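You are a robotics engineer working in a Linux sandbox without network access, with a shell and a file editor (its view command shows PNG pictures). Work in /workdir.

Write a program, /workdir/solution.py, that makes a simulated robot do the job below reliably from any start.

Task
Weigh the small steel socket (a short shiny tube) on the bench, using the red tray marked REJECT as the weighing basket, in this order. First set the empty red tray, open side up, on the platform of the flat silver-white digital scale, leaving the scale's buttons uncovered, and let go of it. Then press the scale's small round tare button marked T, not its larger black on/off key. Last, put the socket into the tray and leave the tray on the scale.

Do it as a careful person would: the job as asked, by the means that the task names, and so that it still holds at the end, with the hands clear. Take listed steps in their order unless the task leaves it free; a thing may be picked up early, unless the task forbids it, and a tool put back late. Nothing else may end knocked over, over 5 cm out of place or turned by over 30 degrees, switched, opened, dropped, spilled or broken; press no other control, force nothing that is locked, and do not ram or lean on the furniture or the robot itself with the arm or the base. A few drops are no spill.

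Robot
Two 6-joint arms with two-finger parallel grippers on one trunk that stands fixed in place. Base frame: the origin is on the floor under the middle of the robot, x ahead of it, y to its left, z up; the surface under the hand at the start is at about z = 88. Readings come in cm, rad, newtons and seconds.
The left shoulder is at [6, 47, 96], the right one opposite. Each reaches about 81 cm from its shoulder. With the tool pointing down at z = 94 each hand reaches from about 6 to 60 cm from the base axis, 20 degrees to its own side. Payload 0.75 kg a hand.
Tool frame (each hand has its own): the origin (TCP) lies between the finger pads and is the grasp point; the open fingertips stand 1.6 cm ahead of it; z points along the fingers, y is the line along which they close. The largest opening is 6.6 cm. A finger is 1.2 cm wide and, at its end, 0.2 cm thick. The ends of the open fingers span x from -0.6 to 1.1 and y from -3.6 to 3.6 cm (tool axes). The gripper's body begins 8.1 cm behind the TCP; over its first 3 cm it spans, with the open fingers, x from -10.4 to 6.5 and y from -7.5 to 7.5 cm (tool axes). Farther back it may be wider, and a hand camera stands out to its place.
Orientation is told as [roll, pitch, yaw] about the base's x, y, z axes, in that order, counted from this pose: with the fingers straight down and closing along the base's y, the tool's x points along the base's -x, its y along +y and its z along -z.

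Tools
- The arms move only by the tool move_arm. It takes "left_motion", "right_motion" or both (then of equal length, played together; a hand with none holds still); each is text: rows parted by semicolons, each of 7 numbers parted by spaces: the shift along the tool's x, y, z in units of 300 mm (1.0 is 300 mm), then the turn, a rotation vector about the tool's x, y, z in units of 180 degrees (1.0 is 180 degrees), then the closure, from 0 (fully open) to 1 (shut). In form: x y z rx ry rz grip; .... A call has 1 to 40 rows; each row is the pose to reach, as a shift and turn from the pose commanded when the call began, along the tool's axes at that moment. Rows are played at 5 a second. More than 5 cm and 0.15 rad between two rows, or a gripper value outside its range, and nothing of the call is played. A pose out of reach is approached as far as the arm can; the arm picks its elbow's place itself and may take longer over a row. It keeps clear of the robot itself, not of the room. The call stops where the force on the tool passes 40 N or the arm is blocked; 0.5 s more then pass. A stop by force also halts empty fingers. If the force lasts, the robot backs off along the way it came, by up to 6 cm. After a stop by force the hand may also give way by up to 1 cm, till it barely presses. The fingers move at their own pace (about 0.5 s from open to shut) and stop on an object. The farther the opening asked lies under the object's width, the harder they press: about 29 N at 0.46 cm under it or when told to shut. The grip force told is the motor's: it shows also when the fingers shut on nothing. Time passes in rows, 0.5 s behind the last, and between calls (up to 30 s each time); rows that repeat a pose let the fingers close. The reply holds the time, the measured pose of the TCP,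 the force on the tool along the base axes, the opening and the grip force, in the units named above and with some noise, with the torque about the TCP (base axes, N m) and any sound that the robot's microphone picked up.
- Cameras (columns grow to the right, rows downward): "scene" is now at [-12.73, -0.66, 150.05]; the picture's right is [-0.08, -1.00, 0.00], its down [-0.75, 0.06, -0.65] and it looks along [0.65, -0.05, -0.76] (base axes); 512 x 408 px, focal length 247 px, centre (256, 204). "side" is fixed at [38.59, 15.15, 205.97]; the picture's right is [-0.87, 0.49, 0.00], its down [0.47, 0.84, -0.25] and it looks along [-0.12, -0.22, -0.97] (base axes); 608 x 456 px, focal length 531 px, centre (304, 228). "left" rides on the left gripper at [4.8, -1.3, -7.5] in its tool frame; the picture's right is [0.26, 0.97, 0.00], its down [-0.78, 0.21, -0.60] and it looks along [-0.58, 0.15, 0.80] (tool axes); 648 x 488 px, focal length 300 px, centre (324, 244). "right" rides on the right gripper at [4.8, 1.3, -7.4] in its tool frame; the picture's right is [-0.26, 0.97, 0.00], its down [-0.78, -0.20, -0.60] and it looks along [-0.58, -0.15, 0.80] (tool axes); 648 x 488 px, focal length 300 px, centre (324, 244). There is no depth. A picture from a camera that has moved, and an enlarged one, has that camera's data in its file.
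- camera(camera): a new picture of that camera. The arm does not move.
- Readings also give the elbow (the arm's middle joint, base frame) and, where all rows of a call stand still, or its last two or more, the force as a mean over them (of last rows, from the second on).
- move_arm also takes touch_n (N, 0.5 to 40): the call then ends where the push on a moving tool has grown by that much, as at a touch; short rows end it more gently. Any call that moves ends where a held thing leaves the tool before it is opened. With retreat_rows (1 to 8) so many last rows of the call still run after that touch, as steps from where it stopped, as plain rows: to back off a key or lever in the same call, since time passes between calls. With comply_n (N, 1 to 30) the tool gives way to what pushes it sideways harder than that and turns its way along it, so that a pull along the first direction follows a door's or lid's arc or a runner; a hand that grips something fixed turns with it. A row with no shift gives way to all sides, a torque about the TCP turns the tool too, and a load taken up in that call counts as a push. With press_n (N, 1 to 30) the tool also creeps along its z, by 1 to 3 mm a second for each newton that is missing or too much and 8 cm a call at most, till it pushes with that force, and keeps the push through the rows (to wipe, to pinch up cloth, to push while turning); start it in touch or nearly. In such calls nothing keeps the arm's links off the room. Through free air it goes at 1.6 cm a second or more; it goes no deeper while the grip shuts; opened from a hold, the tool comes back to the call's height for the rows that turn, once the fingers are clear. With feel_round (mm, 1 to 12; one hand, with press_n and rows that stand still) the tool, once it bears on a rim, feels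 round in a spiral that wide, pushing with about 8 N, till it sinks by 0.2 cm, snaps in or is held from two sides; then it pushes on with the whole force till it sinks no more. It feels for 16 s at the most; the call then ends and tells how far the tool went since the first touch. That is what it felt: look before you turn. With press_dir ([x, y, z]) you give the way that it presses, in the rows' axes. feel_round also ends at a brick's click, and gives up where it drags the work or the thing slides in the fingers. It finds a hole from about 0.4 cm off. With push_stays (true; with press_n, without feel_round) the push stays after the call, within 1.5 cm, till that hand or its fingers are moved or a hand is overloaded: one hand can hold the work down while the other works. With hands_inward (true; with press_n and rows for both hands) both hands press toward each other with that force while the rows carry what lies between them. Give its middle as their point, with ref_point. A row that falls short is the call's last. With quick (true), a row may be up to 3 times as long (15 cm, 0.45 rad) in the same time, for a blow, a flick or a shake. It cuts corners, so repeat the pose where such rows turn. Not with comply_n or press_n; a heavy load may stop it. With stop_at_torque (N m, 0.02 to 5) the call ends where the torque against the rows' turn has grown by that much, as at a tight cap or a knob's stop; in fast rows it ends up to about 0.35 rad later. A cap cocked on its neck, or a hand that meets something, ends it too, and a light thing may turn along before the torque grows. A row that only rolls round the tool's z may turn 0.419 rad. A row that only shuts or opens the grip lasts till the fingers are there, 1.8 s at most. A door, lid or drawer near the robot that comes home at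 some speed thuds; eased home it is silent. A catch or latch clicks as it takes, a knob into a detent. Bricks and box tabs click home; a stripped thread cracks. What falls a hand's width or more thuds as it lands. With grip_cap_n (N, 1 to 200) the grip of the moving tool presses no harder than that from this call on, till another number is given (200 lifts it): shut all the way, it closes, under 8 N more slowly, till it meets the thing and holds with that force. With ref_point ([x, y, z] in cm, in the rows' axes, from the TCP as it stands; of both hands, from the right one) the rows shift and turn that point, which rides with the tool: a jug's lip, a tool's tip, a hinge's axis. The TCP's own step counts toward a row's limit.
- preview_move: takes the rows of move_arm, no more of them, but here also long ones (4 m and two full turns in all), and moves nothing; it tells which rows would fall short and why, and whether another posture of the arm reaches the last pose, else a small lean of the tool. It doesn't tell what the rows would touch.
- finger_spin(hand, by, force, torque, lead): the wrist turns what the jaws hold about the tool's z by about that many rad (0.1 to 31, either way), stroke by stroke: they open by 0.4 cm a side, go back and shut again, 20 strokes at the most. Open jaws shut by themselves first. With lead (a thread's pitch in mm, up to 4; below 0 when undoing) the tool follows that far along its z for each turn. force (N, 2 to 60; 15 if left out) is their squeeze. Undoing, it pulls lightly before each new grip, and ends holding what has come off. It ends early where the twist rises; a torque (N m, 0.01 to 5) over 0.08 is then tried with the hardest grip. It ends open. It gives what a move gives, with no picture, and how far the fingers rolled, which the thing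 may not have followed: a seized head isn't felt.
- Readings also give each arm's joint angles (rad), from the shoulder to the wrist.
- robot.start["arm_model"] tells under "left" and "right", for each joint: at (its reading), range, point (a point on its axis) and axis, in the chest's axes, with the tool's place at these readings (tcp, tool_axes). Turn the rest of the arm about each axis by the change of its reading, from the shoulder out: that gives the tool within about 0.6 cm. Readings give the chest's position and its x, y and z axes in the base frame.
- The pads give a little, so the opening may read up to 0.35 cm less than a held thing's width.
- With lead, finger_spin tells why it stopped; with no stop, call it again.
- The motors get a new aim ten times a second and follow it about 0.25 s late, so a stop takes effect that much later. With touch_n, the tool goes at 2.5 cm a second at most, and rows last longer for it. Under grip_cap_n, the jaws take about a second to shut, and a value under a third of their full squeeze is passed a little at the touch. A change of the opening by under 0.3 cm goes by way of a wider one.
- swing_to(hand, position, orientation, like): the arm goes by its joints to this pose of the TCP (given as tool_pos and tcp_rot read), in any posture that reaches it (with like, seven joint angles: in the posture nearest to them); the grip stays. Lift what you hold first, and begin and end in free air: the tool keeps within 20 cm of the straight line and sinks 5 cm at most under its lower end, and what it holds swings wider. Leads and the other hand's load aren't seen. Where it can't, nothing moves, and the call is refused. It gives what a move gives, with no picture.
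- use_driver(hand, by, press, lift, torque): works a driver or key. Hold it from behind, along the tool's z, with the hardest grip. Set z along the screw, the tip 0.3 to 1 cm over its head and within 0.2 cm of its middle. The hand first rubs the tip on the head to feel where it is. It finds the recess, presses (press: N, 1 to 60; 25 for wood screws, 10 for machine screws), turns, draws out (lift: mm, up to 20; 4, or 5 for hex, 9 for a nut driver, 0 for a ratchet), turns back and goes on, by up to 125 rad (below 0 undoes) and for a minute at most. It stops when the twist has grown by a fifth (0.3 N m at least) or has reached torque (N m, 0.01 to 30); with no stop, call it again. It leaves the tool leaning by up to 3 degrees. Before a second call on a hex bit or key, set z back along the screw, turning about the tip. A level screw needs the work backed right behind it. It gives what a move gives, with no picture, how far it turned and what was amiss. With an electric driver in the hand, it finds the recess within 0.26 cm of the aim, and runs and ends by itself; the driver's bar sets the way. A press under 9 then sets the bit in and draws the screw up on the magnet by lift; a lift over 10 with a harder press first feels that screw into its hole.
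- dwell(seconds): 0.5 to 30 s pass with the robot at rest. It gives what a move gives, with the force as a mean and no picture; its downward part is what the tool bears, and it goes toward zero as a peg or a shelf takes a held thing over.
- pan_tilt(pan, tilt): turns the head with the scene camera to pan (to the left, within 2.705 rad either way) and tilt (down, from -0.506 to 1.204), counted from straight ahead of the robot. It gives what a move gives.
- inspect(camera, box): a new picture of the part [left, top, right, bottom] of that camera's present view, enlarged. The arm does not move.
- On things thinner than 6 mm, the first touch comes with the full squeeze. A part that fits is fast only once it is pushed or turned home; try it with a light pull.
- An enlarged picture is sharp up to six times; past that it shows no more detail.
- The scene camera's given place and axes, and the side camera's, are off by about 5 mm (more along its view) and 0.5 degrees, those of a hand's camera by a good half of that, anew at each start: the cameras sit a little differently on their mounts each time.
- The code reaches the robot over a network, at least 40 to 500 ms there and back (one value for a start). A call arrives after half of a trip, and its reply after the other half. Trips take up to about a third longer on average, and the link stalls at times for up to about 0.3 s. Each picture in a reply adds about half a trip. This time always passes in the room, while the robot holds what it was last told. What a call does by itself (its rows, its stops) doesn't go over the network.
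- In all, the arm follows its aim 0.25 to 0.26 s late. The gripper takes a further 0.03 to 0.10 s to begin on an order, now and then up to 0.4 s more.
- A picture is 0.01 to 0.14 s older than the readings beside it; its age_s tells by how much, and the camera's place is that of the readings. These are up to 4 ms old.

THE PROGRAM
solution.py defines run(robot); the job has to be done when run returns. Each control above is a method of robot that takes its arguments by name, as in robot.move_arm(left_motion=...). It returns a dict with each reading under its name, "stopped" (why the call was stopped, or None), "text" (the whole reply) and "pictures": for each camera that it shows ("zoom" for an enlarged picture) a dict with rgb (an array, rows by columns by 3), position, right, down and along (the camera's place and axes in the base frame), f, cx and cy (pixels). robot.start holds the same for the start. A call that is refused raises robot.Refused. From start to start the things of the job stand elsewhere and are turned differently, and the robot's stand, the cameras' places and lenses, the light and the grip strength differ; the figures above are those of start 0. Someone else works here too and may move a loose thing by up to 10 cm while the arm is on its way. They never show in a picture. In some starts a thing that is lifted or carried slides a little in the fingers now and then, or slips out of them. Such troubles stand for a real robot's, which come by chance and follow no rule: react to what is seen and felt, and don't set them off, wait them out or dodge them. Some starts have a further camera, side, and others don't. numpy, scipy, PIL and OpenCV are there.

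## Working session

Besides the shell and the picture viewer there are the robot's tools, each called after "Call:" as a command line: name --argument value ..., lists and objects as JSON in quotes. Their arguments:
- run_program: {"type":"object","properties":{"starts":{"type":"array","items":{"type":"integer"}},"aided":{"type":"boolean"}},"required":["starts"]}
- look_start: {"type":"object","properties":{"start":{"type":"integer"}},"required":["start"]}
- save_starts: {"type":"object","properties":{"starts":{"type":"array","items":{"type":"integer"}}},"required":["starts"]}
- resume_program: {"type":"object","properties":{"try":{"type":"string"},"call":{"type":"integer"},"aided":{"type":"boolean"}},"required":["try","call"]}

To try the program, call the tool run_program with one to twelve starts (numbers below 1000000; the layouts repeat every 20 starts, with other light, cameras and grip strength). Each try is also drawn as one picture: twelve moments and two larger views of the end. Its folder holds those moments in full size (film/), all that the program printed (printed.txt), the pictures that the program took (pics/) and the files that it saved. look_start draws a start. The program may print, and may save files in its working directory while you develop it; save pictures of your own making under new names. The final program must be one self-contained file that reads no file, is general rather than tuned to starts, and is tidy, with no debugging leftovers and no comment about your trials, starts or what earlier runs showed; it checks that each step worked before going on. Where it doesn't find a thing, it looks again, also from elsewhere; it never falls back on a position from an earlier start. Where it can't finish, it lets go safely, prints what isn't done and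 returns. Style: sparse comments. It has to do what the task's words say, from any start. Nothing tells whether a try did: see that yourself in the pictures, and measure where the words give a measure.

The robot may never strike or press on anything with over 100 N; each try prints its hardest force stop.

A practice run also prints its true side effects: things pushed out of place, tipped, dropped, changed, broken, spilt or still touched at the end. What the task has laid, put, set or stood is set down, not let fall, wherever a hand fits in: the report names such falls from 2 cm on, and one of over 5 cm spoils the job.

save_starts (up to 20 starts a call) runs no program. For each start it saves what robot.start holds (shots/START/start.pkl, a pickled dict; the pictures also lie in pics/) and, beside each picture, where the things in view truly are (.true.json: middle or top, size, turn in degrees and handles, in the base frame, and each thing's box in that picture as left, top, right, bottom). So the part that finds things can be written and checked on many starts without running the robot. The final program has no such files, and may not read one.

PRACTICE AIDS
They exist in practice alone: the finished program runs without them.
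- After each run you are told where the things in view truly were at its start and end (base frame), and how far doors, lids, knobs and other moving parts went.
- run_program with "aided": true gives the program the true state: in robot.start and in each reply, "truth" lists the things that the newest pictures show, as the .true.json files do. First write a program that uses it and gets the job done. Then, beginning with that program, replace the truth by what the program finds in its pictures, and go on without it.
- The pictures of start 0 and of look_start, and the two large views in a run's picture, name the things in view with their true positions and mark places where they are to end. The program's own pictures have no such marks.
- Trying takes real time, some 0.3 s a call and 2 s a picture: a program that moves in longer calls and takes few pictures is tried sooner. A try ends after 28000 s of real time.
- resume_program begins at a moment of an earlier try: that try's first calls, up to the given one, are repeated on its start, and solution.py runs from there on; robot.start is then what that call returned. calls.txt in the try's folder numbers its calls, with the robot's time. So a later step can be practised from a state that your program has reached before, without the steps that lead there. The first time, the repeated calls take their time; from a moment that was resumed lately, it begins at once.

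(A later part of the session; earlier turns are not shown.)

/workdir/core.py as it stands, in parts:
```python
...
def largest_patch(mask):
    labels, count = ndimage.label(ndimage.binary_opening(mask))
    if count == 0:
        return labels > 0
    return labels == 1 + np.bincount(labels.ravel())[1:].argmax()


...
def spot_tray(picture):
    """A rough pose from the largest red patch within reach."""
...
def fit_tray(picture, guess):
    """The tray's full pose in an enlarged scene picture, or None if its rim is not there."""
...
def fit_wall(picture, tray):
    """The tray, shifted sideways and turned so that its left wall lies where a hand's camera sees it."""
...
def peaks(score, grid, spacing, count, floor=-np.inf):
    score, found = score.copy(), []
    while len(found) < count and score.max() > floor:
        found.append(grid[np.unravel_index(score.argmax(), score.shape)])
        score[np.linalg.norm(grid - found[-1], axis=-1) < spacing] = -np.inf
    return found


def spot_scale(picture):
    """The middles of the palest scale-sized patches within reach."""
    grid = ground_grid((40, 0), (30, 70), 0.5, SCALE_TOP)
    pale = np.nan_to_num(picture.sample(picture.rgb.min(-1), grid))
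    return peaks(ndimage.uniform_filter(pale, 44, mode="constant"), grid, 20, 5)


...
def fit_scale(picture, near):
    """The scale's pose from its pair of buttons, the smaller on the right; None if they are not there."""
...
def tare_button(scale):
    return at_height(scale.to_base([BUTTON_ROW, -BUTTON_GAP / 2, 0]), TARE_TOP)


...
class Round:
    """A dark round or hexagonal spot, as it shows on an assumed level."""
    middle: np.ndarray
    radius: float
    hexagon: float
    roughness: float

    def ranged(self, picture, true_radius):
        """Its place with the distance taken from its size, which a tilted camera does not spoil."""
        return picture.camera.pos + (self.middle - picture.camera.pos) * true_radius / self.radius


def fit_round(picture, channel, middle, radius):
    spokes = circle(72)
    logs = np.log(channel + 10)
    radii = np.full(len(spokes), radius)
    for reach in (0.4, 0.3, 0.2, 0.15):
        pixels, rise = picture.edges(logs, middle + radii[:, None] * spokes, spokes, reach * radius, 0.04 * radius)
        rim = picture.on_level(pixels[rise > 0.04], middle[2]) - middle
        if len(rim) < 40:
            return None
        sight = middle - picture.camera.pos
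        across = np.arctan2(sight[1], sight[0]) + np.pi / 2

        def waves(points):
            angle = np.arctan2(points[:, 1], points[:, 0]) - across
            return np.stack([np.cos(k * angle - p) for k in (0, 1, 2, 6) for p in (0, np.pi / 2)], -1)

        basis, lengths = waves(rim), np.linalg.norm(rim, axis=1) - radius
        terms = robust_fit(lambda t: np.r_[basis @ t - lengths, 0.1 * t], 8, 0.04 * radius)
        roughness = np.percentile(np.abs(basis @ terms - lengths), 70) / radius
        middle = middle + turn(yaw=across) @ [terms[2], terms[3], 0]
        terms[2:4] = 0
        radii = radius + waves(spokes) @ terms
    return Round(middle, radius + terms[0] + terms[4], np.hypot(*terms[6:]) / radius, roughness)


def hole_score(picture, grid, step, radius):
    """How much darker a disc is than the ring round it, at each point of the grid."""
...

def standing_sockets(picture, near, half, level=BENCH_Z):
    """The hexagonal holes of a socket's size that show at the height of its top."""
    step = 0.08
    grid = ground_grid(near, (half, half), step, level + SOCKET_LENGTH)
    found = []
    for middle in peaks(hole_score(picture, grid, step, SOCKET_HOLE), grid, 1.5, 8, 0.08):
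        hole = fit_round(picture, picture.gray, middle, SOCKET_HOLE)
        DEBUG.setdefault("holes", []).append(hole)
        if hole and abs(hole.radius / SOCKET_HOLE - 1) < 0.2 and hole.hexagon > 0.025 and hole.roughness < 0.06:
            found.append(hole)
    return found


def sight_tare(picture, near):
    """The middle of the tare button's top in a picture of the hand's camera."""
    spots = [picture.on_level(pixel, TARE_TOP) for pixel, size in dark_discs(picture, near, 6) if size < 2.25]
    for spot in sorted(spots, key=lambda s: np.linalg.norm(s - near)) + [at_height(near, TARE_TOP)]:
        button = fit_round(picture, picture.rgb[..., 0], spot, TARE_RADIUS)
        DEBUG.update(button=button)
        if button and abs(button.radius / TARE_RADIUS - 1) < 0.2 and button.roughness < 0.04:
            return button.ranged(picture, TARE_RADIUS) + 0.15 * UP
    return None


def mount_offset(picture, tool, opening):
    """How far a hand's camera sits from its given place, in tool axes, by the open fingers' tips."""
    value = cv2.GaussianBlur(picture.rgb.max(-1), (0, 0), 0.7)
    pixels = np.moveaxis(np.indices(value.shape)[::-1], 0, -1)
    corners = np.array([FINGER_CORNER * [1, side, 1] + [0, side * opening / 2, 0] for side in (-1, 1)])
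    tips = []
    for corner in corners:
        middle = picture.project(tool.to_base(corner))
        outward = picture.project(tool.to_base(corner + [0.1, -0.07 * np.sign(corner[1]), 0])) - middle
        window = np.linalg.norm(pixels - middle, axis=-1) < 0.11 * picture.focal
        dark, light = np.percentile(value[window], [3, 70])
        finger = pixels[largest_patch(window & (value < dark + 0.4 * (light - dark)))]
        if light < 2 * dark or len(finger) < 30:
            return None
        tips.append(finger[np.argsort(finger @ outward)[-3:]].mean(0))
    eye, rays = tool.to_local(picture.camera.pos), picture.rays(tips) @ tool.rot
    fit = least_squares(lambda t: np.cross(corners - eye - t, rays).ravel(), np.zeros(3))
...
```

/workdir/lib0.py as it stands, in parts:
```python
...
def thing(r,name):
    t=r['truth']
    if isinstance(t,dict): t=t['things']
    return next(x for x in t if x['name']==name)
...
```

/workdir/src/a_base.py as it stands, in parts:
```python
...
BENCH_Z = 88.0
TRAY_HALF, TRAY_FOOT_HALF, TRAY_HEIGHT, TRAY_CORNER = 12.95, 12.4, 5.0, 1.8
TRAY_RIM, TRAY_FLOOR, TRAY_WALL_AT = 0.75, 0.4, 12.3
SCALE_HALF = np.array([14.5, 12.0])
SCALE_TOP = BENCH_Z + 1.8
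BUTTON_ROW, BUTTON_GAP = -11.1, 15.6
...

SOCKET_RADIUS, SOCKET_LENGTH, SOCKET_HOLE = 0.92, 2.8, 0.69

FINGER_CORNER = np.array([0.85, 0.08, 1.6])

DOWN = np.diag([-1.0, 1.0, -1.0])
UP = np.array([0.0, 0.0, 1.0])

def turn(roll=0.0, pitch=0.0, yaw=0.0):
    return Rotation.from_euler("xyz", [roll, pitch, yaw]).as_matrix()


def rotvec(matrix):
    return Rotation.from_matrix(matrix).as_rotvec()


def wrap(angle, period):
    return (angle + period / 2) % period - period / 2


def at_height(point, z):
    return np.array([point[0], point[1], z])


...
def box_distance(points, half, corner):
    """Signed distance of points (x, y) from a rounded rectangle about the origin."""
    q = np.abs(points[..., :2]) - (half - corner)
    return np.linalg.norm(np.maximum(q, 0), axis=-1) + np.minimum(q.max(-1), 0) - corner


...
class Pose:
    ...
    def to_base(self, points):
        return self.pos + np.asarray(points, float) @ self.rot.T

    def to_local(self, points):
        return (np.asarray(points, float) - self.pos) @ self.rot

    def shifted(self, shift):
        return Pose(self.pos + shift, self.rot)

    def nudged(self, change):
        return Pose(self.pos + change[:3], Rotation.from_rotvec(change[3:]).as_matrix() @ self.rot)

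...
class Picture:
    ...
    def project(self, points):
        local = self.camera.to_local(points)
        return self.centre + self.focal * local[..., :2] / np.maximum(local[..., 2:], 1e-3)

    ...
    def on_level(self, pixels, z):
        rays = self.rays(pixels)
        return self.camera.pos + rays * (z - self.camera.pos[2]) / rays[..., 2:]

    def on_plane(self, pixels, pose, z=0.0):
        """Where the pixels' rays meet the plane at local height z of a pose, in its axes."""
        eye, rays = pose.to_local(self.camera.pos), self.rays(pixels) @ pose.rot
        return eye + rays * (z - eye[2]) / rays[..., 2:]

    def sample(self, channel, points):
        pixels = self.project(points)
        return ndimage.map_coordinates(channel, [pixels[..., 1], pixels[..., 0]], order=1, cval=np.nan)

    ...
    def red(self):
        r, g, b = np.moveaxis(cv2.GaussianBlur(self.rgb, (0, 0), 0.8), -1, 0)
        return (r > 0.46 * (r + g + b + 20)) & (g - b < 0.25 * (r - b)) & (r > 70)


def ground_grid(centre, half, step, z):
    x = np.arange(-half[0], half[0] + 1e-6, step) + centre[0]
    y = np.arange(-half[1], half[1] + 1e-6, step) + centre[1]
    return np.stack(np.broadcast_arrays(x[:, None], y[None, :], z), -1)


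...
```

View /workdir/pics/m.png

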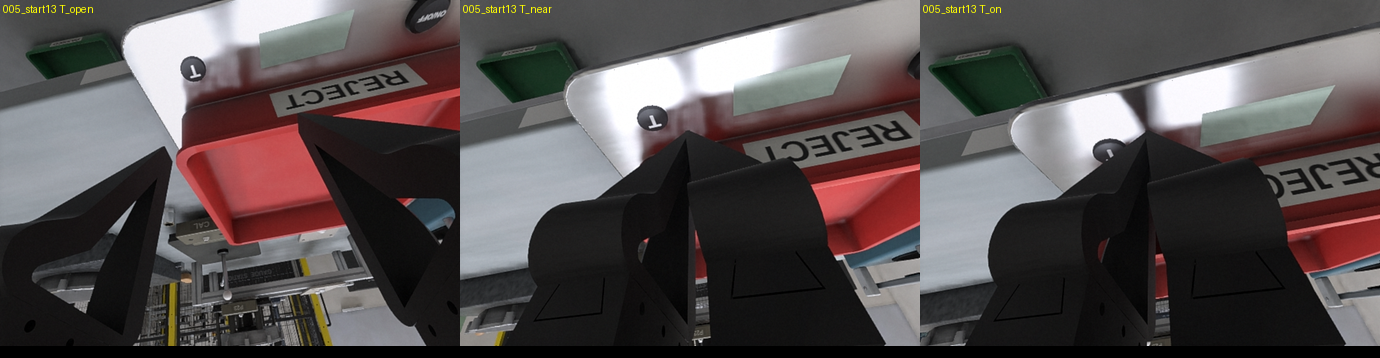

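```bash
cd /workdir; python3 - <<'E'
s=open('src/d_round.py').read()
s=s.replace("""    hexagon: float
    roughness: float
""","""    hexagon: float
    oval: float
    roughness: float
    contrast: float
""")
s=s.replace("    return Round(middle, radius + terms[0] + terms[4], np.hypot(*terms[6:]) / radius, roughness)",
"""    hexagon, oval = np.hypot(*terms[6:]) / radius, np.hypot(*terms[4:6]) / radius
    return Round(middle, radius + terms[0] + terms[4], hexagon, oval, roughness, np.percentile(rise, 25))""")
a=s.index("def standing_sockets");b=s.index("def sight_tare")
s=s[:a]+'''def standing_sockets(picture, near, half, level=BENCH_Z):
    """The hexagonal holes of a socket's size at the height of its top, the cleanest first."""
    step = 0.08
    grid = ground_grid(near, (half, half), step, level + SOCKET_LENGTH)
    found = []
    for middle in peaks(hole_score(picture, grid, step, SOCKET_HOLE), grid, 1.5, 10, 0.08):
        hole = fit_round(picture, picture.gray, middle, SOCKET_HOLE)
        DEBUG.setdefault("holes", []).append(hole)
        if (hole and abs(hole.radius / SOCKET_HOLE - 1) < 0.2 and 0.028 < hole.hexagon < 0.075
                and hole.oval < 0.1 and hole.roughness < 0.035 and hole.contrast > 0.1):
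            found.append(hole)
    return sorted(found, key=lambda hole: hole.roughness)


def clutter(picture, grid):
    """Which points of a grid at the bench's height do not show bare bench."""
    view = np.stack([picture.sample(picture.rgb[..., k], grid) for k in range(3)], -1)
    seen = np.isfinite(view).all(-1)
    view = np.log(cv2.GaussianBlur(np.nan_to_num(view), (0, 0), 1) + 10)
    light, tint = view.mean(-1), view[..., 0] - view[..., 2]
    plain = seen & (np.abs(tint) < 0.3)
    if not plain.any():
        return seen
    return seen & ((light < np.percentile(light[plain], 60) - 0.6) | (np.abs(tint - np.median(tint[plain])) > 0.15))


def stands_free(picture, place):
    """Whether bare bench shows on the camera's side of a small thing."""
    grid = ground_grid(place, (5, 5), 0.15, BENCH_Z)
    offsets = grid - at_height(place, BENCH_Z)
    reach = np.linalg.norm(offsets, axis=-1)
    front = (reach > 1.5) & (reach < 2.6) & (offsets @ (picture.camera.pos - place) > 0)
    view = np.log(np.nan_to_num(picture.sample(picture.gray, grid)) + 10)
    sharp = ndimage.gaussian_gradient_magnitude(view, 0.8) > 0.08
    DEBUG.update(free=(sharp[front].mean().round(2), clutter(picture, grid)[front].mean().round(2)))
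    return sharp[front].mean() < 0.2 and clutter(picture, grid)[front].mean() < 0.35


def shows_in_tray(picture, tray):
    """Whether something that is not red lies on the tray's floor."""
    step = 0.1
    floor = tray.to_base(ground_grid((0, 0), (TRAY_HALF - 1.2,) * 2, step, TRAY_FLOOR - TRAY_HEIGHT + SOCKET_RADIUS))
    open_to_view = box_distance(picture.on_plane(picture.project(floor), tray), TRAY_HALF, TRAY_CORNER) < -0.4
    foreign = open_to_view & (picture.sample(picture.red().astype(np.float32), floor) < 0.5)
    DEBUG.update(area=largest_patch(foreign).sum() * step ** 2)
    return 0.6 < largest_patch(foreign).sum() * step ** 2 < 15


'''+s[b:]
open('src/d_round.py','w').write(s)
s=open('src/a_base.py').read()
s=s.replace("0.92, 2.8, 0.69","0.92, 2.8, 0.68")
s=s.replace('''DOWN = np.diag''','''# The tray goes a little behind the platform's middle, off the buttons, and towards the hand that holds it.
TRAY_PLACE = np.array([3.9, 2.8, TRAY_HEIGHT])
TRAVEL_Z = BENCH_Z + 17

DOWN = np.diag''')
s=s.replace('''def turn(roll''','''class Failure(Exception):
    pass


def turn(roll''')
open('src/a_base.py','w').write(s)
E
cat > src/e_rig.py <<'E'


# ---- The robot. ----

class Hand:
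    def __init__(self, rig, side):
        self.rig, self.side = rig, side
        self.sign = 1 if side == "left" else -1
        self.aim, self.grip = self.pose, 0.0
        self.home = Pose(np.array([26.0, self.sign * 54.0, BENCH_Z + 25]), DOWN)
        self.mount = None
        model = rig.reading["arm_model"][side]
        shoulder, elbow, wrist = (np.array(model["point"][k]) for k in (1, 3, 5))
        self.shoulder = shoulder + rig.reading["chest position"]
        self.length = np.linalg.norm(elbow - shoulder) + np.linalg.norm(wrist - elbow)
        self.tool_length = np.linalg.norm(wrist - model["tcp"])

    def read(self, name):
        return self.rig.reading[f"{self.side}_{name}"]

    @property
    def pose(self):
        return Pose(np.array(self.read("tool_pos")), turn(*self.read("tcp_rot")) @ DOWN)

    def holds(self, least, most):
        return self.grip == 1 and least < self.read("opening") < most

    def spare_reach(self, pose):
        return self.length - np.linalg.norm(pose.to_base([0, 0, -self.tool_length]) - self.shoulder)

    def move(self, goal, step=3.5, rest=0, **options):
        """Go straight to a commanded pose; False if the move was stopped."""
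        shift, swing = self.aim.to_local(goal.pos), rotvec(self.aim.rot.T @ goal.rot)
        count = int(np.ceil(max(np.linalg.norm(shift) / step, np.linalg.norm(swing) / 0.09, 1)))
        parts = np.arange(1, count + 1) / count
        if count > 3 and not options:
            parts = np.arange(1, count + 3) / (count + 2)
            parts -= 0.6 * np.sin(2 * np.pi * parts) / (2 * np.pi) * min(1, 4 / count + 0.2)
        if len(parts) + rest > 40:
            halfway = Pose(self.aim.to_base(shift / 2), self.aim.rot @ Rotation.from_rotvec(swing / 2).as_matrix())
            return self.move(halfway, step, **options) and self.move(goal, step, rest, **options)
        rows = [np.r_[shift * t / 30, swing * t / np.pi, self.grip] for t in np.r_[parts, np.ones(rest)]]
        motion = "; ".join(" ".join(f"{value:.5f}" for value in row) for row in rows)
        reply = self.rig.act("move_arm", **{f"{self.side}_motion": motion}, **options)
        note(self.side, "to", goal.pos, "lag", self.pose.pos - goal.pos, "F", self.read("ft_force"), "open", self.read("opening"), reply["stopped"] and reply["stopped"][:110], reply.get("heard"))
        self.aim = self.pose if reply["stopped"] else goal
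        return not reply["stopped"]

    def reach(self, goal, step=2.0, **options):
        """Like move, but allowing for how far the soft arm trails its command."""
        lag = np.clip(self.pose.pos - self.aim.pos, -0.8, 0.8)
        return self.move(goal.shifted(-lag), step, **options)

    def rise(self, height):
        self.move(self.aim.shifted(height * UP), step=2.0)

    def set_opening(self, opening):
        self.grip = float(np.clip(1 - opening / FULL_OPENING, 0, 1))
        self.move(self.aim, rest=3)

    def travel(self, goal, height=TRAVEL_Z):
        """Go to a pose by way of a safe height."""
        height = max(height, goal.pos[2])
        if self.spare_reach(goal) < 0.5:
            raise Failure(f"the {self.side} hand cannot reach {np.round(goal.pos)}")
        for _ in range(3):
            if np.linalg.norm((self.aim.pos - goal.pos)[:2]) > 4:
                if self.aim.pos[2] < min(height, TRAVEL_Z) - 1:
                    self.rise(min(height, TRAVEL_Z) - self.aim.pos[2])
                if height > goal.pos[2] + 0.5 and not self.move(Pose(at_height(goal.pos, height), goal.rot)):
                    continue
            if self.move(goal):
                return
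        raise Failure(f"the way of the {self.side} hand is blocked")

    def park(self):
        if np.linalg.norm(self.aim.pos - self.home.pos) > 1:
            self.travel(self.home)

    def look(self, close_to=None, half=0):
        """A picture of this hand's camera, enlarged round a point if one is given."""
        picture = self.rig.picture(self.side)
        if self.mount is None and self.read("opening") > FULL_OPENING - 0.2:
            self.mount = mount_offset(picture, self.pose, self.read("opening"))
            note("mount", self.mount, DEBUG.get("mount"))
        if close_to is not None:
            picture = self.rig.enlarged(self.side, picture, close_to, half)
        if self.mount is not None:
            picture.camera = picture.camera.shifted(self.pose.rot @ self.mount)
        return picture


class Rig:
    def __init__(self, robot):
        self.robot, self.reading = robot, dict(robot.start)
        self.left, self.right = Hand(self, "left"), Hand(self, "right")
        self.wide = None
        self.trim = np.zeros(6)

    def act(self, name, **arguments):
        reply = getattr(self.robot, name)(**arguments)
        self.reading.update(reply)
        return reply

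    def picture(self, camera):
        return Picture(self.robot.camera(camera=camera)["pictures"][camera])

    def enlarged(self, camera, whole, middle, half):
        corners = whole.project(ground_grid(middle, (half, half), 2 * half, middle[2])).reshape(-1, 2)
        size = np.array(whole.gray.shape[::-1])
        low = np.clip(corners.min(0), 0, size - 40)
        high = np.clip(corners.max(0), low + 40, size)
        reply = self.robot.inspect(camera=camera, box=[int(value) for value in (*low, *high)])
        return Picture(reply["pictures"]["zoom"])

    def turn_head(self, pan, tilt):
        self.act("pan_tilt", pan=pan, tilt=tilt)
        self.trim = np.zeros(6)
        self.scene()

    def scene(self, close_to=None, half=0):
        """A picture of the scene camera, enlarged round a point if one is given."""
        if close_to is None:
            picture = self.wide = self.picture("scene")
        else:
            picture = self.enlarged("scene", self.wide, close_to, half)
        picture.camera = picture.camera.nudged(self.trim)
        return picture

    def trim_scene(self, tray):
        """Take out the scene camera's errors of height and lean by a tray that stands on the bench."""
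        lean = np.cross(tray.rot[:, 2], UP)
        eye = self.wide.camera.pos
        lift = BENCH_Z + TRAY_HEIGHT - (tray.pos + np.cross(lean, tray.pos - eye))[2]
        if np.linalg.norm(lean) < 0.035 and abs(lift) < 3.5:
            self.trim += np.r_[0, 0, lift, lean]
            note("trim", self.trim[2], np.degrees(self.trim[3:]))
E
sed -i 's/^FINGER_CORNER = /FULL_OPENING = 6.6\nFINGER_CORNER = /' src/a_base.py
cat > src/f_job.py <<'E'


# ---- The job. ----

def foot_corners(tray):
    return tray.to_base(ground_grid((0, 0), (TRAY_FOOT_HALF,) * 2, 2 * TRAY_FOOT_HALF, -TRAY_HEIGHT)).reshape(-1, 3)


def well_placed(tray, scale):
    """Whether the tray stands flat on the platform with both buttons free."""
    buttons = scale.to_base([[BUTTON_ROW, side * BUTTON_GAP / 2, 0] for side in (-1, 1)])
    free = box_distance(tray.to_local(buttons), TRAY_HALF, TRAY_CORNER).min()
    off = scale.to_local(tray.pos) - TRAY_PLACE
    note("placed? off", off, "free", free, "yaw", np.degrees(tray.yaw - scale.yaw), "tilt", np.degrees(tray.tilt))
    return free > 1.4 and np.abs(off[:2]).max() < 1.6 and abs(off[2]) < 0.9 and tray.tilt < 0.035


class Job:
    def __init__(self, robot):
        self.rig = Rig(robot)
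        self.left, self.right = self.rig.left, self.rig.right
        self.tray = self.scale = self.socket = None
        self.to_do = ["set the tray on the scale", "press the tare button", "put the socket into the tray"]

    def work(self):
        self.park()
        self.rig.turn_head(*HEAD_VIEWS[0])
        self.right.look()
        self.find_tray()
        self.rig.trim_scene(self.tray)
        self.find_tray()
        self.find_scale()
        self.socket = self.search_socket()
        for step in (self.place_tray, self.tare, self.load_socket):
            step()
            self.to_do.pop(0)

    def park(self):
        for hand in (self.left, self.right):
            hand.park()

    def views(self):
        """Whole pictures of the bench: as the head stands, then with the hands away and from other angles."""
        yield self.rig.scene()
        self.park()
        for pan, tilt in HEAD_VIEWS:
            self.rig.turn_head(pan, tilt)
            yield self.rig.wide

    # -- The tray --

    def see_tray(self, guess):
        tray = fit_tray(self.rig.scene(guess.pos - 2 * UP, TRAY_HALF + 6), guess)
        note("tray", tray and (tray.pos.round(2), np.degrees(rotvec(tray.rot)).round(1)), DEBUG.get("sides"))
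        return tray

    def find_tray(self):
        for view in self.views():
            guess = spot_tray(view)
            tray = guess and self.see_tray(guess)
            if tray:
                self.tray = tray
                return
        raise Failure("the red tray was not found")

    def find_scale(self):
        for view in self.views():
            for place in ([self.scale.pos] if self.scale else []) + spot_scale(view):
                scale = fit_scale(self.rig.scene(place, 19), place)
                if scale:
                    note("scale", scale.pos, np.degrees(scale.yaw), DEBUG["gap"], np.array(DEBUG["sizes"]))
                    self.scale = scale
                    return
        raise Failure("the scale was not found")

    def tray_is_placed(self):
        self.find_tray()
        self.find_scale()
        return well_placed(self.tray, self.scale)

    def place_tray(self):
        for _ in range(6):
            if self.grasp_tray():
                self.carry_tray()
            self.let_go(self.left)
            self.left.park()
            if self.tray_is_placed():
                return
        raise Failure("the tray could not be set on the scale")

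    def grasp_tray(self):
        """Take the middle of the left wall, with the wrist leaning back to gain reach."""
        hand = self.left

        def grasp(tray, above=0.0):
            return Pose(tray.to_base([0, TRAY_WALL_AT, above - 1.3]), tray.rot @ turn(pitch=-0.5) @ DOWN)

        def in_place():
            now = self.see_tray(self.tray)
            return now is not None and np.linalg.norm(now.pos - self.tray.pos) < 1.5

        hand.travel(grasp(self.tray, 8.5))
        wall = self.tray
        for above in (5.0, 0.0):
            wall = fit_wall(hand.look(), wall) if in_place() else None
            note("wall", wall is not None, DEBUG.get("change"), DEBUG.get("fits"))
            if wall is None:
                return False
            hand.reach(grasp(wall, above), **({} if above else {"touch_n": 10}))
        if hand.pose.pos[2] > grasp(wall, 1.2).pos[2]:
            return False
        hand.set_opening(0)
        return hand.holds(0.12, 1.5)

    def steer_tray(self, goal, step):
        """Move the held tray towards a pose and see where it got; False if it is no longer held."""
        hand, tray = self.left, self.tray
        aim = Pose(goal.to_base(tray.to_local(hand.aim.pos)), goal.rot @ tray.rot.T @ hand.aim.rot)
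        if hand.spare_reach(aim) < 0.3:
            raise Failure("the left hand cannot reach the scale")
        before = hand.pose
        hand.move(aim, step, rest=2)
        after = hand.pose
        expected = Pose(after.to_base(before.to_local(tray.pos)), after.rot @ before.rot.T @ tray.rot)
        self.tray = self.see_tray(expected) or expected
        return hand.holds(0.12, 1.5)

    def carry_tray(self):
        hand = self.left
        self.tray = self.see_tray(self.tray) or self.tray
        height = SCALE_TOP + TRAY_HEIGHT + 2.0

        # Held by one wall the tray droops, so it is lifted with its free side raised.
        lifted = Pose(at_height(self.tray.pos - [1.0, 0, 0], height + 1.5), self.tray.rot @ turn(roll=-0.08))
        if not self.steer_tray(lifted, 0.8):
            return
        if abs(self.tray.to_local(hand.pose.pos)[0]) > 6 or self.tray.tilt > 0.35:
            return

        goal = Pose(self.scale.to_base(TRAY_PLACE), self.scale.rot @ turn(yaw=-self.scale.yaw + wrap(self.scale.yaw, np.pi / 2)))
        way = [Pose(at_height(goal.pos, height), goal.rot)]
        if self.scale.to_local(self.tray.pos)[1] > 22:
            way.insert(0, Pose(at_height(self.scale.to_base([2.3, 20, 0]), height), goal.rot))
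        for pose in way:
            for _ in range(3):
                if foot_corners(self.tray)[:, 2].min() < SCALE_TOP + 1.0:
                    if not self.steer_tray(Pose(at_height(self.tray.pos, height + 0.5), turn(yaw=self.tray.yaw)), 0.8):
                        return
                    continue
                if not self.steer_tray(pose, 1.2):
                    return
                if np.linalg.norm((self.tray.pos - pose.pos)[:2]) < 3:
                    break

        self.scale = fit_scale(self.rig.scene(self.scale.pos, 19), self.scale.pos) or self.scale
        goal = Pose(self.scale.to_base(TRAY_PLACE), turn(yaw=wrap(self.scale.yaw, np.pi / 2)))
        for _ in range(4):
            if not self.steer_tray(goal.shifted(0.9 * UP), 0.6):
                return
            if np.abs(foot_corners(self.tray) - foot_corners(goal))[:, :2].max() < 0.6:
                break
        for _ in range(3):
            if not self.steer_tray(goal.shifted(-0.25 * UP), 0.4):
                return
            gaps = foot_corners(self.tray)[:, 2] - SCALE_TOP
            note("gaps", gaps)
            if gaps.mean() < 0.35 and gaps.max() < 0.8:
                break

    def let_go(self, hand):
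        """Lower whatever the hand holds till it rests, open, and lift the hand off."""
        if hand.holds(0.12, FULL_OPENING) and hand is self.left:
            under = SCALE_TOP if box_distance(self.scale.to_local(self.tray.pos), SCALE_HALF, 0) < TRAY_HALF else BENCH_Z
            if foot_corners(self.tray)[:, 2].min() > under + 0.6:
                self.steer_tray(Pose(at_height(self.tray.pos, under + TRAY_HEIGHT), turn(yaw=self.tray.yaw)), 0.5)
        if hand.grip > 0:
            hand.set_opening(FULL_OPENING)
        if hand.aim.pos[2] < TRAVEL_Z - 3:
            hand.rise(TRAVEL_Z - 1 - hand.aim.pos[2])

    # -- The tare button --

    def tare(self):
        for force in (9, 12, 15, 18):
            clicked = self.press_tare(force)
            self.right.park()
            if not self.tray_is_placed():
                self.place_tray()
            elif clicked:
                return
        raise Failure("the tare button did not click")

    def press_tare(self, force):
        """Press with the shut fingertips, leaning away from the tray."""
        hand = self.right
        rot = self.scale.rot @ turn(pitch=-0.35) @ DOWN

        def over(button, back, above=0.0):
            return Pose(button - rot @ [0.55, 0, FINGER_CORNER[2] + back] + above * UP, rot)

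        button = tare_button(self.scale)
        hand.grip = 1.0
        hand.travel(over(button, 9))
        for half, back, above in ((7, 4.5, 0), (2.5, 0.8, 1.0), (2.5, 0, 1.0)):
            button = sight_tare(hand.look(button, half), button)
            note("tare", button, DEBUG.get("button"))
            if button is None:
                return False
            hand.reach(over(button, back, above))
        hand.reach(over(button, 0, -1.2), step=0.3, touch_n=force)
        heard = self.rig.heard
        hand.move(over(button, 9), step=2.0)
        return "click" in heard

    # -- The socket --

    def free_of_tray_and_scale(self, place):
        return (box_distance(self.scale.to_local(place), SCALE_HALF, 1.5) > 0.3
                and box_distance(self.tray.to_local(place), TRAY_HALF, TRAY_CORNER) > 0.3)

    def socket_in(self, picture, near, half):
        for hole in standing_sockets(picture, near, half):
            note("hole", hole, self.free_of_tray_and_scale(hole.middle), stands_free(picture, hole.middle), DEBUG["free"])
            if self.free_of_tray_and_scale(hole.middle) and stands_free(picture, hole.middle):
                return hole.middle
        return None

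    def search_socket(self):
        """Go over the bench in enlarged scene pictures, from where the socket was seen last."""
        places = [np.array([x, y, BENCH_Z + 1.5]) for x in (29, 49) for y in range(-66, 1, 20)]
        first = self.scale.to_base([0, -25, 0]) if self.socket is None else self.socket
        places.sort(key=lambda place: np.linalg.norm(place - first))
        for place in ([] if self.socket is None else [self.socket]) + places:
            top = self.socket_in(self.rig.scene(place, 12), place, 14)
            if top is not None:
                return top
        return None

    def grasp_yaw(self, top):
        """The heading at which the open fingers keep farthest from the socket's neighbours."""
        picture = self.rig.scene(top, 10)
        grid = ground_grid(top, (8, 8), 0.2, BENCH_Z)
        axis = picture.on_level(picture.project(top - np.linspace(0, SOCKET_LENGTH, 8)[:, None] * UP), BENCH_Z)
        own = np.linalg.norm(grid[..., None, :] - axis, axis=-1).min(-1) < 1.8
        taken = ndimage.binary_opening(clutter(picture, grid) & ~own, iterations=2)
        taken |= box_distance(self.scale.to_local(grid), SCALE_HALF, 1.5) < 0
        taken |= box_distance(self.tray.to_local(grid), TRAY_HALF, TRAY_CORNER) < 0.5
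        others = grid[taken] - top

        def merit(yaw):
            room = box_distance(others @ turn(yaw=yaw), np.array([1.0, 4.0]), 0.5).min(initial=2.5)
            return room - 0.4 * abs(yaw - 0.3)

        note("merit", np.array([merit(y) for y in np.radians(np.arange(-50, 121, 10))]))
        return max(np.radians(np.arange(-50, 121, 10)), key=merit)

    def grasp_socket(self):
        hand = self.right
        top = self.socket
        rot = turn(pitch=-0.2, yaw=self.grasp_yaw(top)) @ DOWN

        def grasp(top, above=0.0):
            return Pose(top - rot @ [0.25, 0, 0.6] + (above - 1.0) * UP, rot)

        def sight(near, half):
            picture = hand.look(near, half)
            holes = standing_sockets(picture, near, half, near[2] - SOCKET_LENGTH)
            note("sight", holes[:1], holes and holes[0].ranged(picture, SOCKET_HOLE))
            return holes[0].ranged(picture, SOCKET_HOLE) if holes else None

        hand.grip = 1 - 4.6 / FULL_OPENING
        hand.travel(grasp(top, 9))
        for half, above in ((6, 4.5), (3, 0.0)):
            top = sight(top, half)
            if top is None:
                return None
            hand.reach(grasp(top, above), **({} if above else {"step": 0.5, "touch_n": 8}))
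        for _ in range(3):
            top = sight(top, 2.5)
            if top is None:
                return None
            miss = (grasp(top).pos - hand.pose.pos) @ rot
            note("miss", miss)
            if np.all(np.abs(miss) < [0.3, 0.35, 0.6]):
                break
            hand.reach(grasp(top), rest=2)
        hand.set_opening(0)
        return hand.pose if hand.holds(1.3, 3.2) else None

    def carry_socket(self, taken):
        hand = self.right
        width = hand.read("opening")
        towards = at_height(hand.shoulder - self.tray.pos, 0)
        towards /= np.linalg.norm(towards)
        rot = turn(pitch=-0.2, yaw=np.arctan2(-towards[1], -towards[0])) @ DOWN
        rest_z = taken.pos[2] + SCALE_TOP + TRAY_FLOOR - BENCH_Z
        goal = Pose(at_height(self.tray.pos + 3.5 * towards, rest_z), rot)
        height = rest_z + TRAY_HEIGHT + 2.0
        for pose in (Pose(at_height(hand.aim.pos, height), hand.aim.rot), Pose(at_height(goal.pos, height), rot),
                     goal.shifted(1.5 * UP)):
            arrived = any(hand.move(pose, step=1.8) for _ in range(2) if hand.holds(1.3, 3.2))
            if not hand.holds(1.3, 3.2):
                return
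            if not arrived:
                raise Failure("the way of the socket is blocked")
        for _ in range(3):
            hand.move(goal.shifted(-2.0 * UP), step=0.3, touch_n=5)
            note("set down at", hand.pose.pos[2] - rest_z)
            if hand.pose.pos[2] < rest_z + 1.0:
                break
            hand.move(hand.aim.shifted(-0.6 * UP))
        hand.set_opening(width + 2)
        hand.rise(TRAVEL_Z - hand.aim.pos[2])

    def load_socket(self):
        for _ in range(6):
            seen = self.search_socket()
            self.socket = self.socket if seen is None else seen
            if self.socket is None:
                raise Failure("the socket was not found")
            taken = self.grasp_socket()
            if taken:
                self.carry_socket(taken)
            else:
                self.right.set_opening(4.6)
            self.right.park()
            placed = self.tray_is_placed()
            inside = shows_in_tray(self.rig.scene(self.tray.pos - 3 * UP, TRAY_HALF + 1), self.tray)
            note("inside", inside, DEBUG.get("area"))
            if inside:
                return
        raise Failure("the socket could not be put into the tray")


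def run(robot):
    job = Job(robot)
    try:
        job.work()
    except (Failure, robot.Refused) as reason:
        print(f"Stopped: {reason}. Not done: {', '.join(job.to_do)}.")
    else:
        print("Done: the tray is on the scale, the scale was tared and the socket is in the tray.")
E
python3 - <<'E'
s=open('/workdir/src/e_rig.py').read()
s=s.replace("        self.reading.update(reply)\n","        self.reading.update(reply)\n        self.heard = str(reply.get(\"heard\") or \"\")\n").replace("        self.wide = None\n","        self.wide, self.heard = None, \"\"\n")
open('/workdir/src/e_rig.py','w').write(s)
s=open('/workdir/src/a_base.py').read()
s=s.replace("TRAVEL_Z = BENCH_Z + 17\n","TRAVEL_Z = BENCH_Z + 17\nHEAD_VIEWS = [(0.0, 0.9), (0.35, 0.85), (-0.35, 0.85), (0.0, 1.05)]\n")
open('/workdir/src/a_base.py','w').write(s)
E
cat > devwrap.txt <<'E'

DEBUG={}
import pickle as _pk, traceback as _tb
_OUT=[]; _LOG=[]; _CLOCK=[0]
def note(*a):
    with np.printoptions(precision=2,suppress=True,linewidth=300):
        def f(x):
            if isinstance(x,(float,np.floating)): return f'{x:.2f}'
            if isinstance(x,Round): return f'<{x.middle} r{x.radius:.3f} hex{x.hexagon:.3f} ov{x.oval:.3f} ro{x.roughness:.3f} c{x.contrast:.2f}>'
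            if isinstance(x,(list,tuple)): return '('+' '.join(map(f,x))+')'
            return str(x)
        _OUT.append(f'{_CLOCK[0]:.0f}s #{len(_LOG)-1} '+' '.join(map(f,a)))
class _Rec:
    def __init__(s,robot):
        s._r=robot; s.start=robot.start; s.Refused=robot.Refused; s.known={t['name']:t for t in robot.start.get('truth',[])}; s.last=robot.start
    def __getattr__(s,name):
        def call(**kw):
            r=getattr(s._r,name)(**kw)
            if 'clock' in r: _CLOCK[0]=r['clock']
            if 'left_tool_pos' in r: s.last=r
            for t in r.get('truth',[]): s.known[t['name']]=t
            for p in r.get('pictures',{}).values():
                _LOG.append((kw.get('camera','')+':'+'>'.join(f.name for f in _tb.extract_stack()[-6:-1]),p,dict(s.known),{k:v for k,v in s.last.items() if k not in('pictures','truth','text')}))
            return r
        return call
_run=run
def run(robot):
    try: _run(_Rec(robot))
    finally:
        open('out.txt','w').write('\n'.join(_OUT)+'\n'); _pk.dump(_LOG,open('log.pkl','wb'))
E
cat > build.py <<'E'
import glob,sys,re
src=''.join(open(f).read() for f in sorted(glob.glob('/workdir/src/*.py')))
open('/workdir/core.py','w').write(src+open('/workdir/devwrap.txt').read())
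if __name__=='__main__':
    if sys.argv[1]=='dev': out=open('/workdir/core.py').read()+(open(sys.argv[2]).read() if len(sys.argv)>2 else '')
    else: out=''.join(l for l in src.splitlines(True) if not re.match(r'\s*(note\(|DEBUG[.\[])',l))
    compile(out,'solution.py','exec'); open('/workdir/solution.py','w').write(out)
E
python3 build.py dev; df -h /workdir | tail -1
```

```text
/dev/vda        252G  1.6G   80G   2% /
```

Call:
run_program --starts '[2,13]'

```text
start 2: the program ran to its end; ended at 78 s after 75 calls; force stops 0; side effects: none; picture: runs/006_start2/film.png
truly, at the start (base frame, cm): parts tray middle [39.1, 14.1, 90.5], turned -161.0 degrees; parts scale pan top [39.5, -17.5, 89.8], turned -90.0 degrees; parts scale tare button middle [26.6, -25.3, 89.9], slid to -0.0 (shut 0.0, open 0.2); socket middle [38.8, -48.4, 89.4], turned -142.0 degrees; tester power switch middle [52.4, 39.2, 90.8], turned to 40.0 degrees (shut -40.0, open 40.0); parts scale middle [37.7, -17.5, 88.9], turned -90.0 degrees; leak test button middle [57.2, 23.0, 94.4], slid to -0.0 (shut 0.0, open 0.3); scale power key middle [26.6, -9.7, 90.1], slid to -0.0 (shut 0.0, open 0.3); calibration pallet middle [67.8, -32.5, 95.3], turned -90.0 degrees; tester reset button middle [57.2, 18.0, 94.4], slid to -0.0 (shut 0.0, open 0.3); lid latch middle [65.0, 13.8, 101.2], turned to 0.0 degrees (shut 0.0, open 95.0); leak tester lid middle [75.9, 27.0, 98.9], turned to -0.0 degrees (shut 0.0, open 100.0)
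truly, at the end (base frame, cm): parts tray middle [41.5, -14.9, 92.3], turned -180.0 degrees; parts scale pan top [39.5, -17.5, 89.8], turned -90.0 degrees; parts scale tare button middle [26.6, -25.3, 89.9], slid to -0.0 (shut 0.0, open 0.2); socket middle [38.8, -48.4, 89.4], turned -142.0 degrees; tester power switch middle [52.4, 39.2, 90.8], turned to 40.0 degrees (shut -40.0, open 40.0)
truly, parts that move: parts scale tare button slides from 0 (shut) to 2 (open) mm: -0 at the start, -0 to 2 on the way, -0 at the end; tester power switch turns from -40 (shut) to 40 (open) degrees: 40 at the start, 40 to 40 on the way, 40 at the end; leak test button slides from 0 (shut) to 3 (open) mm: -0 at the start, -0 to -0 on the way, -0 at the end; scale power key slides from 0 (shut) to 3 (open) mm: -0 at the start, -0 to -0 on the way, -0 at the end; tester reset button slides from 0 (shut) to 3 (open) mm: -0 at the start, -0 to -0 on the way, -0 at the end; lid latch turns from 0 (shut) to 95 (open) degrees: 0 at the start, 0 to 0 on the way, 0 at the end; leak tester lid turns from 0 (shut) to 100 (open) degrees: -0 at the start, -0 to -0 on the way, -0 at the end; probe plunger slides from 0 (shut) to 60 (open) mm: -0 at the start, -0 to -0 on the way, -0 at the end
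Done: the tray is on the scale, the scale was tared and the socket is in the tray.

start 13: the program ran to its end; ended at 175 s after 205 calls; force stops 0; side effects: none; picture: runs/006_start13/film.png
truly, at the start (base frame, cm): parts tray middle [40.4, 17.5, 90.5], turned -85.0 degrees; parts scale pan top [39.5, -12.5, 89.8], turned -90.0 degrees; parts scale tare button middle [26.6, -20.3, 89.9], slid to -0.0 (shut 0.0, open 0.2); socket middle [50.1, -32.2, 89.4], turned -12.0 degrees; scale power key middle [26.6, -4.7, 90.1], slid to -0.0 (shut 0.0, open 0.3); parts scale middle [37.7, -12.5, 88.9], turned -90.0 degrees; tester reset button middle [57.2, 23.0, 94.4], slid to -0.0 (shut 0.0, open 0.3); leak test button middle [57.2, 28.0, 94.4], slid to -0.0 (shut 0.0, open 0.3); lid latch middle [65.0, 18.8, 101.2], turned to 0.0 degrees (shut 0.0, open 95.0)
truly, at the end (base frame, cm): parts tray middle [41.5, -9.5, 92.3], turned -89.0 degrees; parts scale pan top [39.5, -12.5, 89.8], turned -90.0 degrees; parts scale tare button middle [26.6, -20.3, 89.9], slid to -0.0 (shut 0.0, open 0.2); socket middle [39.6, -11.7, 91.6], turned 5.0 degrees; tester power switch middle [52.4, 44.2, 90.8], turned to 40.0 degrees (shut -40.0, open 40.0); leak test button middle [57.2, 28.0, 94.4], slid to -0.0 (shut 0.0, open 0.3)
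truly, parts that move: parts scale tare button slides from 0 (shut) to 2 (open) mm: -0 at the start, -0 to 1.7 on the way, -0 at the end; scale power key slides from 0 (shut) to 3 (open) mm: -0 at the start, -0 to -0 on the way, -0 at the end; tester reset button slides from 0 (shut) to 3 (open) mm: -0 at the start, -0 to -0 on the way, -0 at the end; leak test button slides from 0 (shut) to 3 (open) mm: -0 at the start, -0 to -0 on the way, -0 at the end; lid latch turns from 0 (shut) to 95 (open) degrees: 0 at the start, 0 to 0 on the way, 0 at the end; tester power switch turns from -40 (shut) to 40 (open) degrees: 40 at the start, 40 to 40 on the way, 40 at the end; leak tester lid turns from 0 (shut) to 100 (open) degrees: -0 at the start, -0 to -0 on the way, -0 at the end; probe plunger slides from 0 (shut) to 60 (open) mm: -0 at the start, -0 to -0 on the way, -0 at the end
Stopped: the socket could not be put into the tray. Not done: put the socket into the tray.
```

```bash
cd /workdir; cut -c1-230 runs/006_start2/out.txt
```

```text
2s #-1 left to [ 26.  54. 113.] lag [ 0.35  0.04 -0.04] F (11.60 2.30 8.10) open 6.60 None None
4s #-1 right to [ 26. -54. 113.] lag [ 0.26 -0.08 -0.11] F (9.40 -1.40 7.50) open 6.60 None None
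6s #1 mount [-0.02  0.1  -0.3 ] ([-0.02  0.1  -0.3 ] 0.02)
6s #3 tray ([38.77 15.27 92.09] [ 0.2  0.3 19.2]) [30 30 30 30]
6s #3 trim 0.69 [-0.13 -0.29  0.  ]
6s #5 tray ([39.05 15.13 93.01] [ 0.   0.  19.2]) [30 30 30 30]
6s #7 scale [ 37.8  -16.76  89.8 ] 0.46 15.72 [1.81 2.32]
6s #8 hole <[ 39.38 -47.98  90.8 ] r0.650 hex0.050 ov0.008 ro0.014 c0.40> True True (0.00 0.00)
12s #8 left to [ 35.01  26.75 105.  ] lag [-0.3   0.31 -0.11] F (-8.30 9.70 -5.80) open 6.60 None None
13s #8 left to [ 35.01  26.75 100.22] lag [-0.04  0.01  0.5 ] F (0.70 -2.30 7.00) open 6.60 None None
13s #9 tray ([38.9  15.09 93.01] [-0.4  0.9 19.1]) [21 26 30 30]
13s #10 mount [-0.41  0.01 -0.09] ([-0.41  0.01 -0.09] 0.01)
13s #10 wall True [-0.48  0.04] 1.00
15s #10 left to [35.23 26.29 96.22] lag [ 0.06 -0.04  0.52] F (1.30 -1.80 7.10) open 6.60 None None
15s #11 tray ([39.01 15.12 92.89] [-0.7  0.7 18.9]) [20 15 30 30]
15s #12 wall True [ 0.02 -0.  ] 1.00
18s #12 left to [35.13 26.37 91.2 ] lag [ 0.14 -0.06  0.49] F (1.50 -1.90 7.20) open 6.60 None None
20s #12 left to [35.13 26.37 91.2 ] lag [ 0.14 -0.02  0.43] F (-0.60 -0.40 7.10) open 0.36 None None
20s #13 tray ([39.01 15.11 93.05] [-0.1  0.1 19.1]) [30  9 30 30]
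23s #13 left to [34.18 26.19 95.5 ] lag [-0.07  0.37 -1.18] F (3.90 -3.80 -10.60) open 0.36 None None
23s #14 tray ([37.92 15.33 95.99] [-1.   0.2 19.1]) [30 10 30 30]
25s #14 left to [34.19 26.2  97.  ] lag [-0.15  0.44 -1.38] F (1.80 0.70 -14.70) open 0.36 None None
25s #15 tray ([37.9  15.39 96.84] [-0.4  0.8 18.7]) [25  7 30 30]
29s #15 left to [39.8  14.69 97.02] lag [-0.15  0.57 -0.49] F (-8.70 10.90 -4.40) open 0.40 None None
29s #16 tray ([39.7   3.16 98.34] [-0.5 -1.6  0.8]) [30 11 30 30]
34s #16 left to [41.81 -2.39 95.57] lag [ 0.06  0.39 -0.89] F (-16.90 31.20 -8.40) open 0.40 None None
34s #17 tray ([ 42.08 -14.25  96.34] [ 0.2 -0.5  0.2]) [26  6 30 30]
36s #18 left to [41.33 -2.07 94.9 ] lag [ 0.13  0.23 -1.63] F (9.80 -18.20 2.60) open 0.36 None None
36s #19 tray ([ 41.77 -14.09  94.97] [-0.   0.5  0.7]) [26  6 30 30]
38s #19 left to [41.28 -1.9  94.48] lag [ 0.17  0.13 -1.38] F (15.50 -27.30 5.80) open 0.36 None None
38s #20 tray ([ 41.76 -13.98  95.06] [-1.4  0.   0.7]) [26  4 30 30]
38s #20 gaps [ 0.58 -0.04  0.57 -0.05]
40s #20 left to [41.28 -1.9  94.48] lag [ 0.12  0.15 -1.46] F (10.30 -18.30 1.80) open 6.60 None None
42s #20 left to [ 41.28  -1.9  104.  ] lag [ 0.06  0.08 -0.3 ] F (-2.20 4.90 0.60) open 6.60 None None
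47s #20 left to [ 26.  54. 113.] lag [-0.24 -0.17 -0.15] F (-7.70 -3.20 -12.00) open 6.60 None None
47s #22 tray ([ 41.68 -14.07  94.93] [-0.1  0.1  0.7]) [30 30 30 30]
47s #24 scale [ 37.82 -16.77  89.8 ] 0.41 15.72 [1.8  2.35]
47s #24 placed? off [-0.02 -0.13  0.13] free 1.99 yaw 0.31 tilt 0.13
51s #24 right to [ 23.66 -24.67 105.  ] lag [-0.11 -0.46 -0.06] F (-4.00 -9.90 -5.80) open 0.00 None None
52s #24 right to [ 23.66 -24.67 100.25] lag [ 0.05 -0.11  0.51] F (0.00 0.00 6.10) open 0.00 None None
52s #26 tare [ 24.46 -24.57  89.34] <[ 24.05 -24.51  90.1 ] r0.852 hex0.001 ov0.011 ro0.006 c0.91>
54s #26 right to [ 22.84 -24.47  94.75] lag [ 0.23 -0.01  0.41] F (0.50 -0.30 6.60) open 0.00 None None
54s #28 tare [ 24.78 -25.22  89.43] <[ 24.15 -25.06  90.1 ] r0.836 hex0.001 ov0.016 ro0.008 c0.84>
56s #28 right to [ 24.25 -25.21  92.46] lag [0.08 0.19 0.47] F (-1.50 1.10 5.70) open 0.00 None None
56s #30 tare [ 25.13 -25.33  89.59] <[ 24.55 -25.21  90.1 ] r0.834 hex0.004 ov0.026 ro0.009 c0.65>
57s #30 right to [ 25.02 -25.52  91.81] lag [0.1  0.11 0.49] F (-1.30 1.00 7.10) open 0.00 None None
59s #30 right to [ 24.99 -25.44  89.59] lag [0.24 0.01 1.75] F (1.60 -0.50 -1.40) open 0.00 stopped in row 6 (right hand): the force on the tool changed by as much as was asked; the commanded pose now l click
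61s #30 right to [ 22.01 -25.36  99.74] lag [ 0.02 -0.28 -0.77] F (1.70 1.40 -9.80) open 0.00 None None
62s #30 right to [ 22.01 -25.36 105.  ] lag [-0.   -0.16 -0.81] F (1.30 0.70 -7.70) open 0.00 None None
65s #30 right to [ 26. -54. 113.] lag [-0.09  0.18 -0.1 ] F (-6.70 3.20 -9.50) open 0.00 None None
65s #32 tray ([ 41.69 -14.07  94.92] [-0.1  0.1  0.7]) [30 30 30 30]
65s #34 scale [ 37.82 -16.77  89.8 ] 0.43 15.72 [1.8  2.35]
65s #34 placed? off [-0.02 -0.13  0.12] free 2.00 yaw 0.31 tilt 0.11
65s #35 hole <[ 39.37 -47.99  90.8 ] r0.653 hex0.056 ov0.009 ro0.015 c0.43> True True (0.00 0.00)
65s #36 merit [2.03 2.1  2.17 2.24 2.31 2.38 2.45 2.48 2.41 2.34 2.27 2.2  2.13 2.06 1.99 1.92 1.85 1.78]
70s #36 right to [ 39.49 -47.94 105.  ] lag [-0.32 -0.16  0.04] F (-5.20 -0.20 0.40) open 4.59 None None
70s #36 right to [ 39.49 -47.94  99.44] lag [-0.11 -0.05  0.39] F (0.90 0.40 6.20) open 4.59 None None
70s #38 sight () ()
73s #38 right to [ 39.49 -47.94  99.44] lag [-0.12 -0.07  0.23] F (0.50 1.20 6.50) open 4.59 None None
74s #38 right to [ 39.49 -47.94 105.  ] lag [-0.06 -0.04 -1.16] F (1.00 -1.90 -8.30) open 4.59 None None
76s #38 right to [ 26. -54. 113.] lag [ 0.26  0.01 -0.54] F (1.80 0.00 -7.20) open 4.59 None None
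76s #40 tray ([ 41.68 -14.07  94.92] [-0.1  0.1  0.7]) [30 30 30 30]
76s #42 scale [ 37.82 -16.77  89.8 ] 0.40 15.72 [1.81 2.35]
76s #42 placed? off [-0.02 -0.12  0.12] free 2.00 yaw 0.34 tilt 0.12
76s #43 inside True 0.71
```

```bash
cd /workdir; grep -n -E "sight|miss|inside|set down|merit|hole|tare|mount" runs/006_start13/out.txt | head -24 | cut -c1-230
```

```text
3:8s #1 mount [ 0.39  0.14 -0.39] ([ 0.39  0.14 -0.39] 0.01)
8:8s #9 hole <[ 51.22 -33.26  90.8 ] r0.672 hex0.050 ov0.023 ro0.015 c0.79> True True (0.15 0.01)
12:14s #11 mount None ([ 1.04  0.31 -1.38] 0.13)
16:16s #13 mount [ 0.41  0.05 -0.38] ([ 0.41  0.05 -0.38] 0.00)
45:52s #28 tare [ 26.15 -22.69  89.05] <[ 25.49 -22.48  90.1 ] r0.838 hex0.002 ov0.016 ro0.007 c0.79>
47:54s #30 tare [ 26.84 -22.63  89.29] <[ 26.01 -22.51  90.1 ] r0.823 hex0.004 ov0.023 ro0.008 c0.82>
49:55s #32 tare [ 27.07 -22.42  89.42] <[ 26.32 -22.34  90.1 ] r0.817 hex0.005 ov0.023 ro0.009 c0.52>
58:64s #37 hole <[ 51.2  -33.26  90.8 ] r0.672 hex0.047 ov0.013 ro0.016 c0.80> True True (0.00 0.00)
59:64s #38 merit [-1.43 -1.15 -0.8  -0.22  0.41  1.08  1.36  1.53  1.49  1.32  1.03  0.62  0.1  -0.49 -1.11 -1.51 -1.63 -1.71]
62:70s #40 sight (<[ 49.19 -32.26  90.8 ] r0.662 hex0.055 ov0.017 ro0.014 c0.53>) [ 49.32 -32.2   90.37]
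64:71s #42 sight (<[ 49.63 -32.78  90.37] r0.674 hex0.054 ov0.034 ro0.014 c0.88>) [ 49.7  -32.78  90.27]
66:74s #44 sight (<[ 50.31 -33.    90.27] r0.691 hex0.054 ov0.060 ro0.017 c0.95>) [ 50.19 -33.01  90.36]
67:74s #44 miss [-0.47 -0.51 -0.08]
69:76s #46 sight (<[ 50.29 -32.99  90.36] r0.686 hex0.053 ov0.061 ro0.013 c0.93>) [ 50.22 -33.    90.42]
70:76s #46 miss [-0.44 -0.07 -0.31]
72:78s #48 sight (<[ 50.24 -32.92  90.42] r0.685 hex0.053 ov0.053 ro0.016 c1.00>) [ 50.19 -32.93  90.46]
73:78s #48 miss [ 0.02  0.13 -0.14]
79:90s #48 set down at -0.11
86:97s #53 inside False 26.50
87:97s #55 hole <[ 42.83 -12.95  90.8 ] r0.690 hex0.047 ov0.005 ro0.014 c0.77> False False (0.13 0.57)
88:97s #59 hole <[ 42.83 -12.95  90.8 ] r0.692 hex0.054 ov0.009 ro0.015 c0.70> False False (0.04 1.00)
89:97s #61 hole <[ 31.06 -11.22  90.8 ] r0.579 hex0.069 ov0.067 ro0.028 c0.16> False False (0.29 0.23)
90:97s #63 merit [-1.34 -1.02 -0.61 -0.16  0.41  1.08  1.56  1.71  1.66  1.48  1.16  0.7   0.22 -0.42 -0.91 -1.51 -1.63 -1.71]
93:106s #65 sight () ()
```

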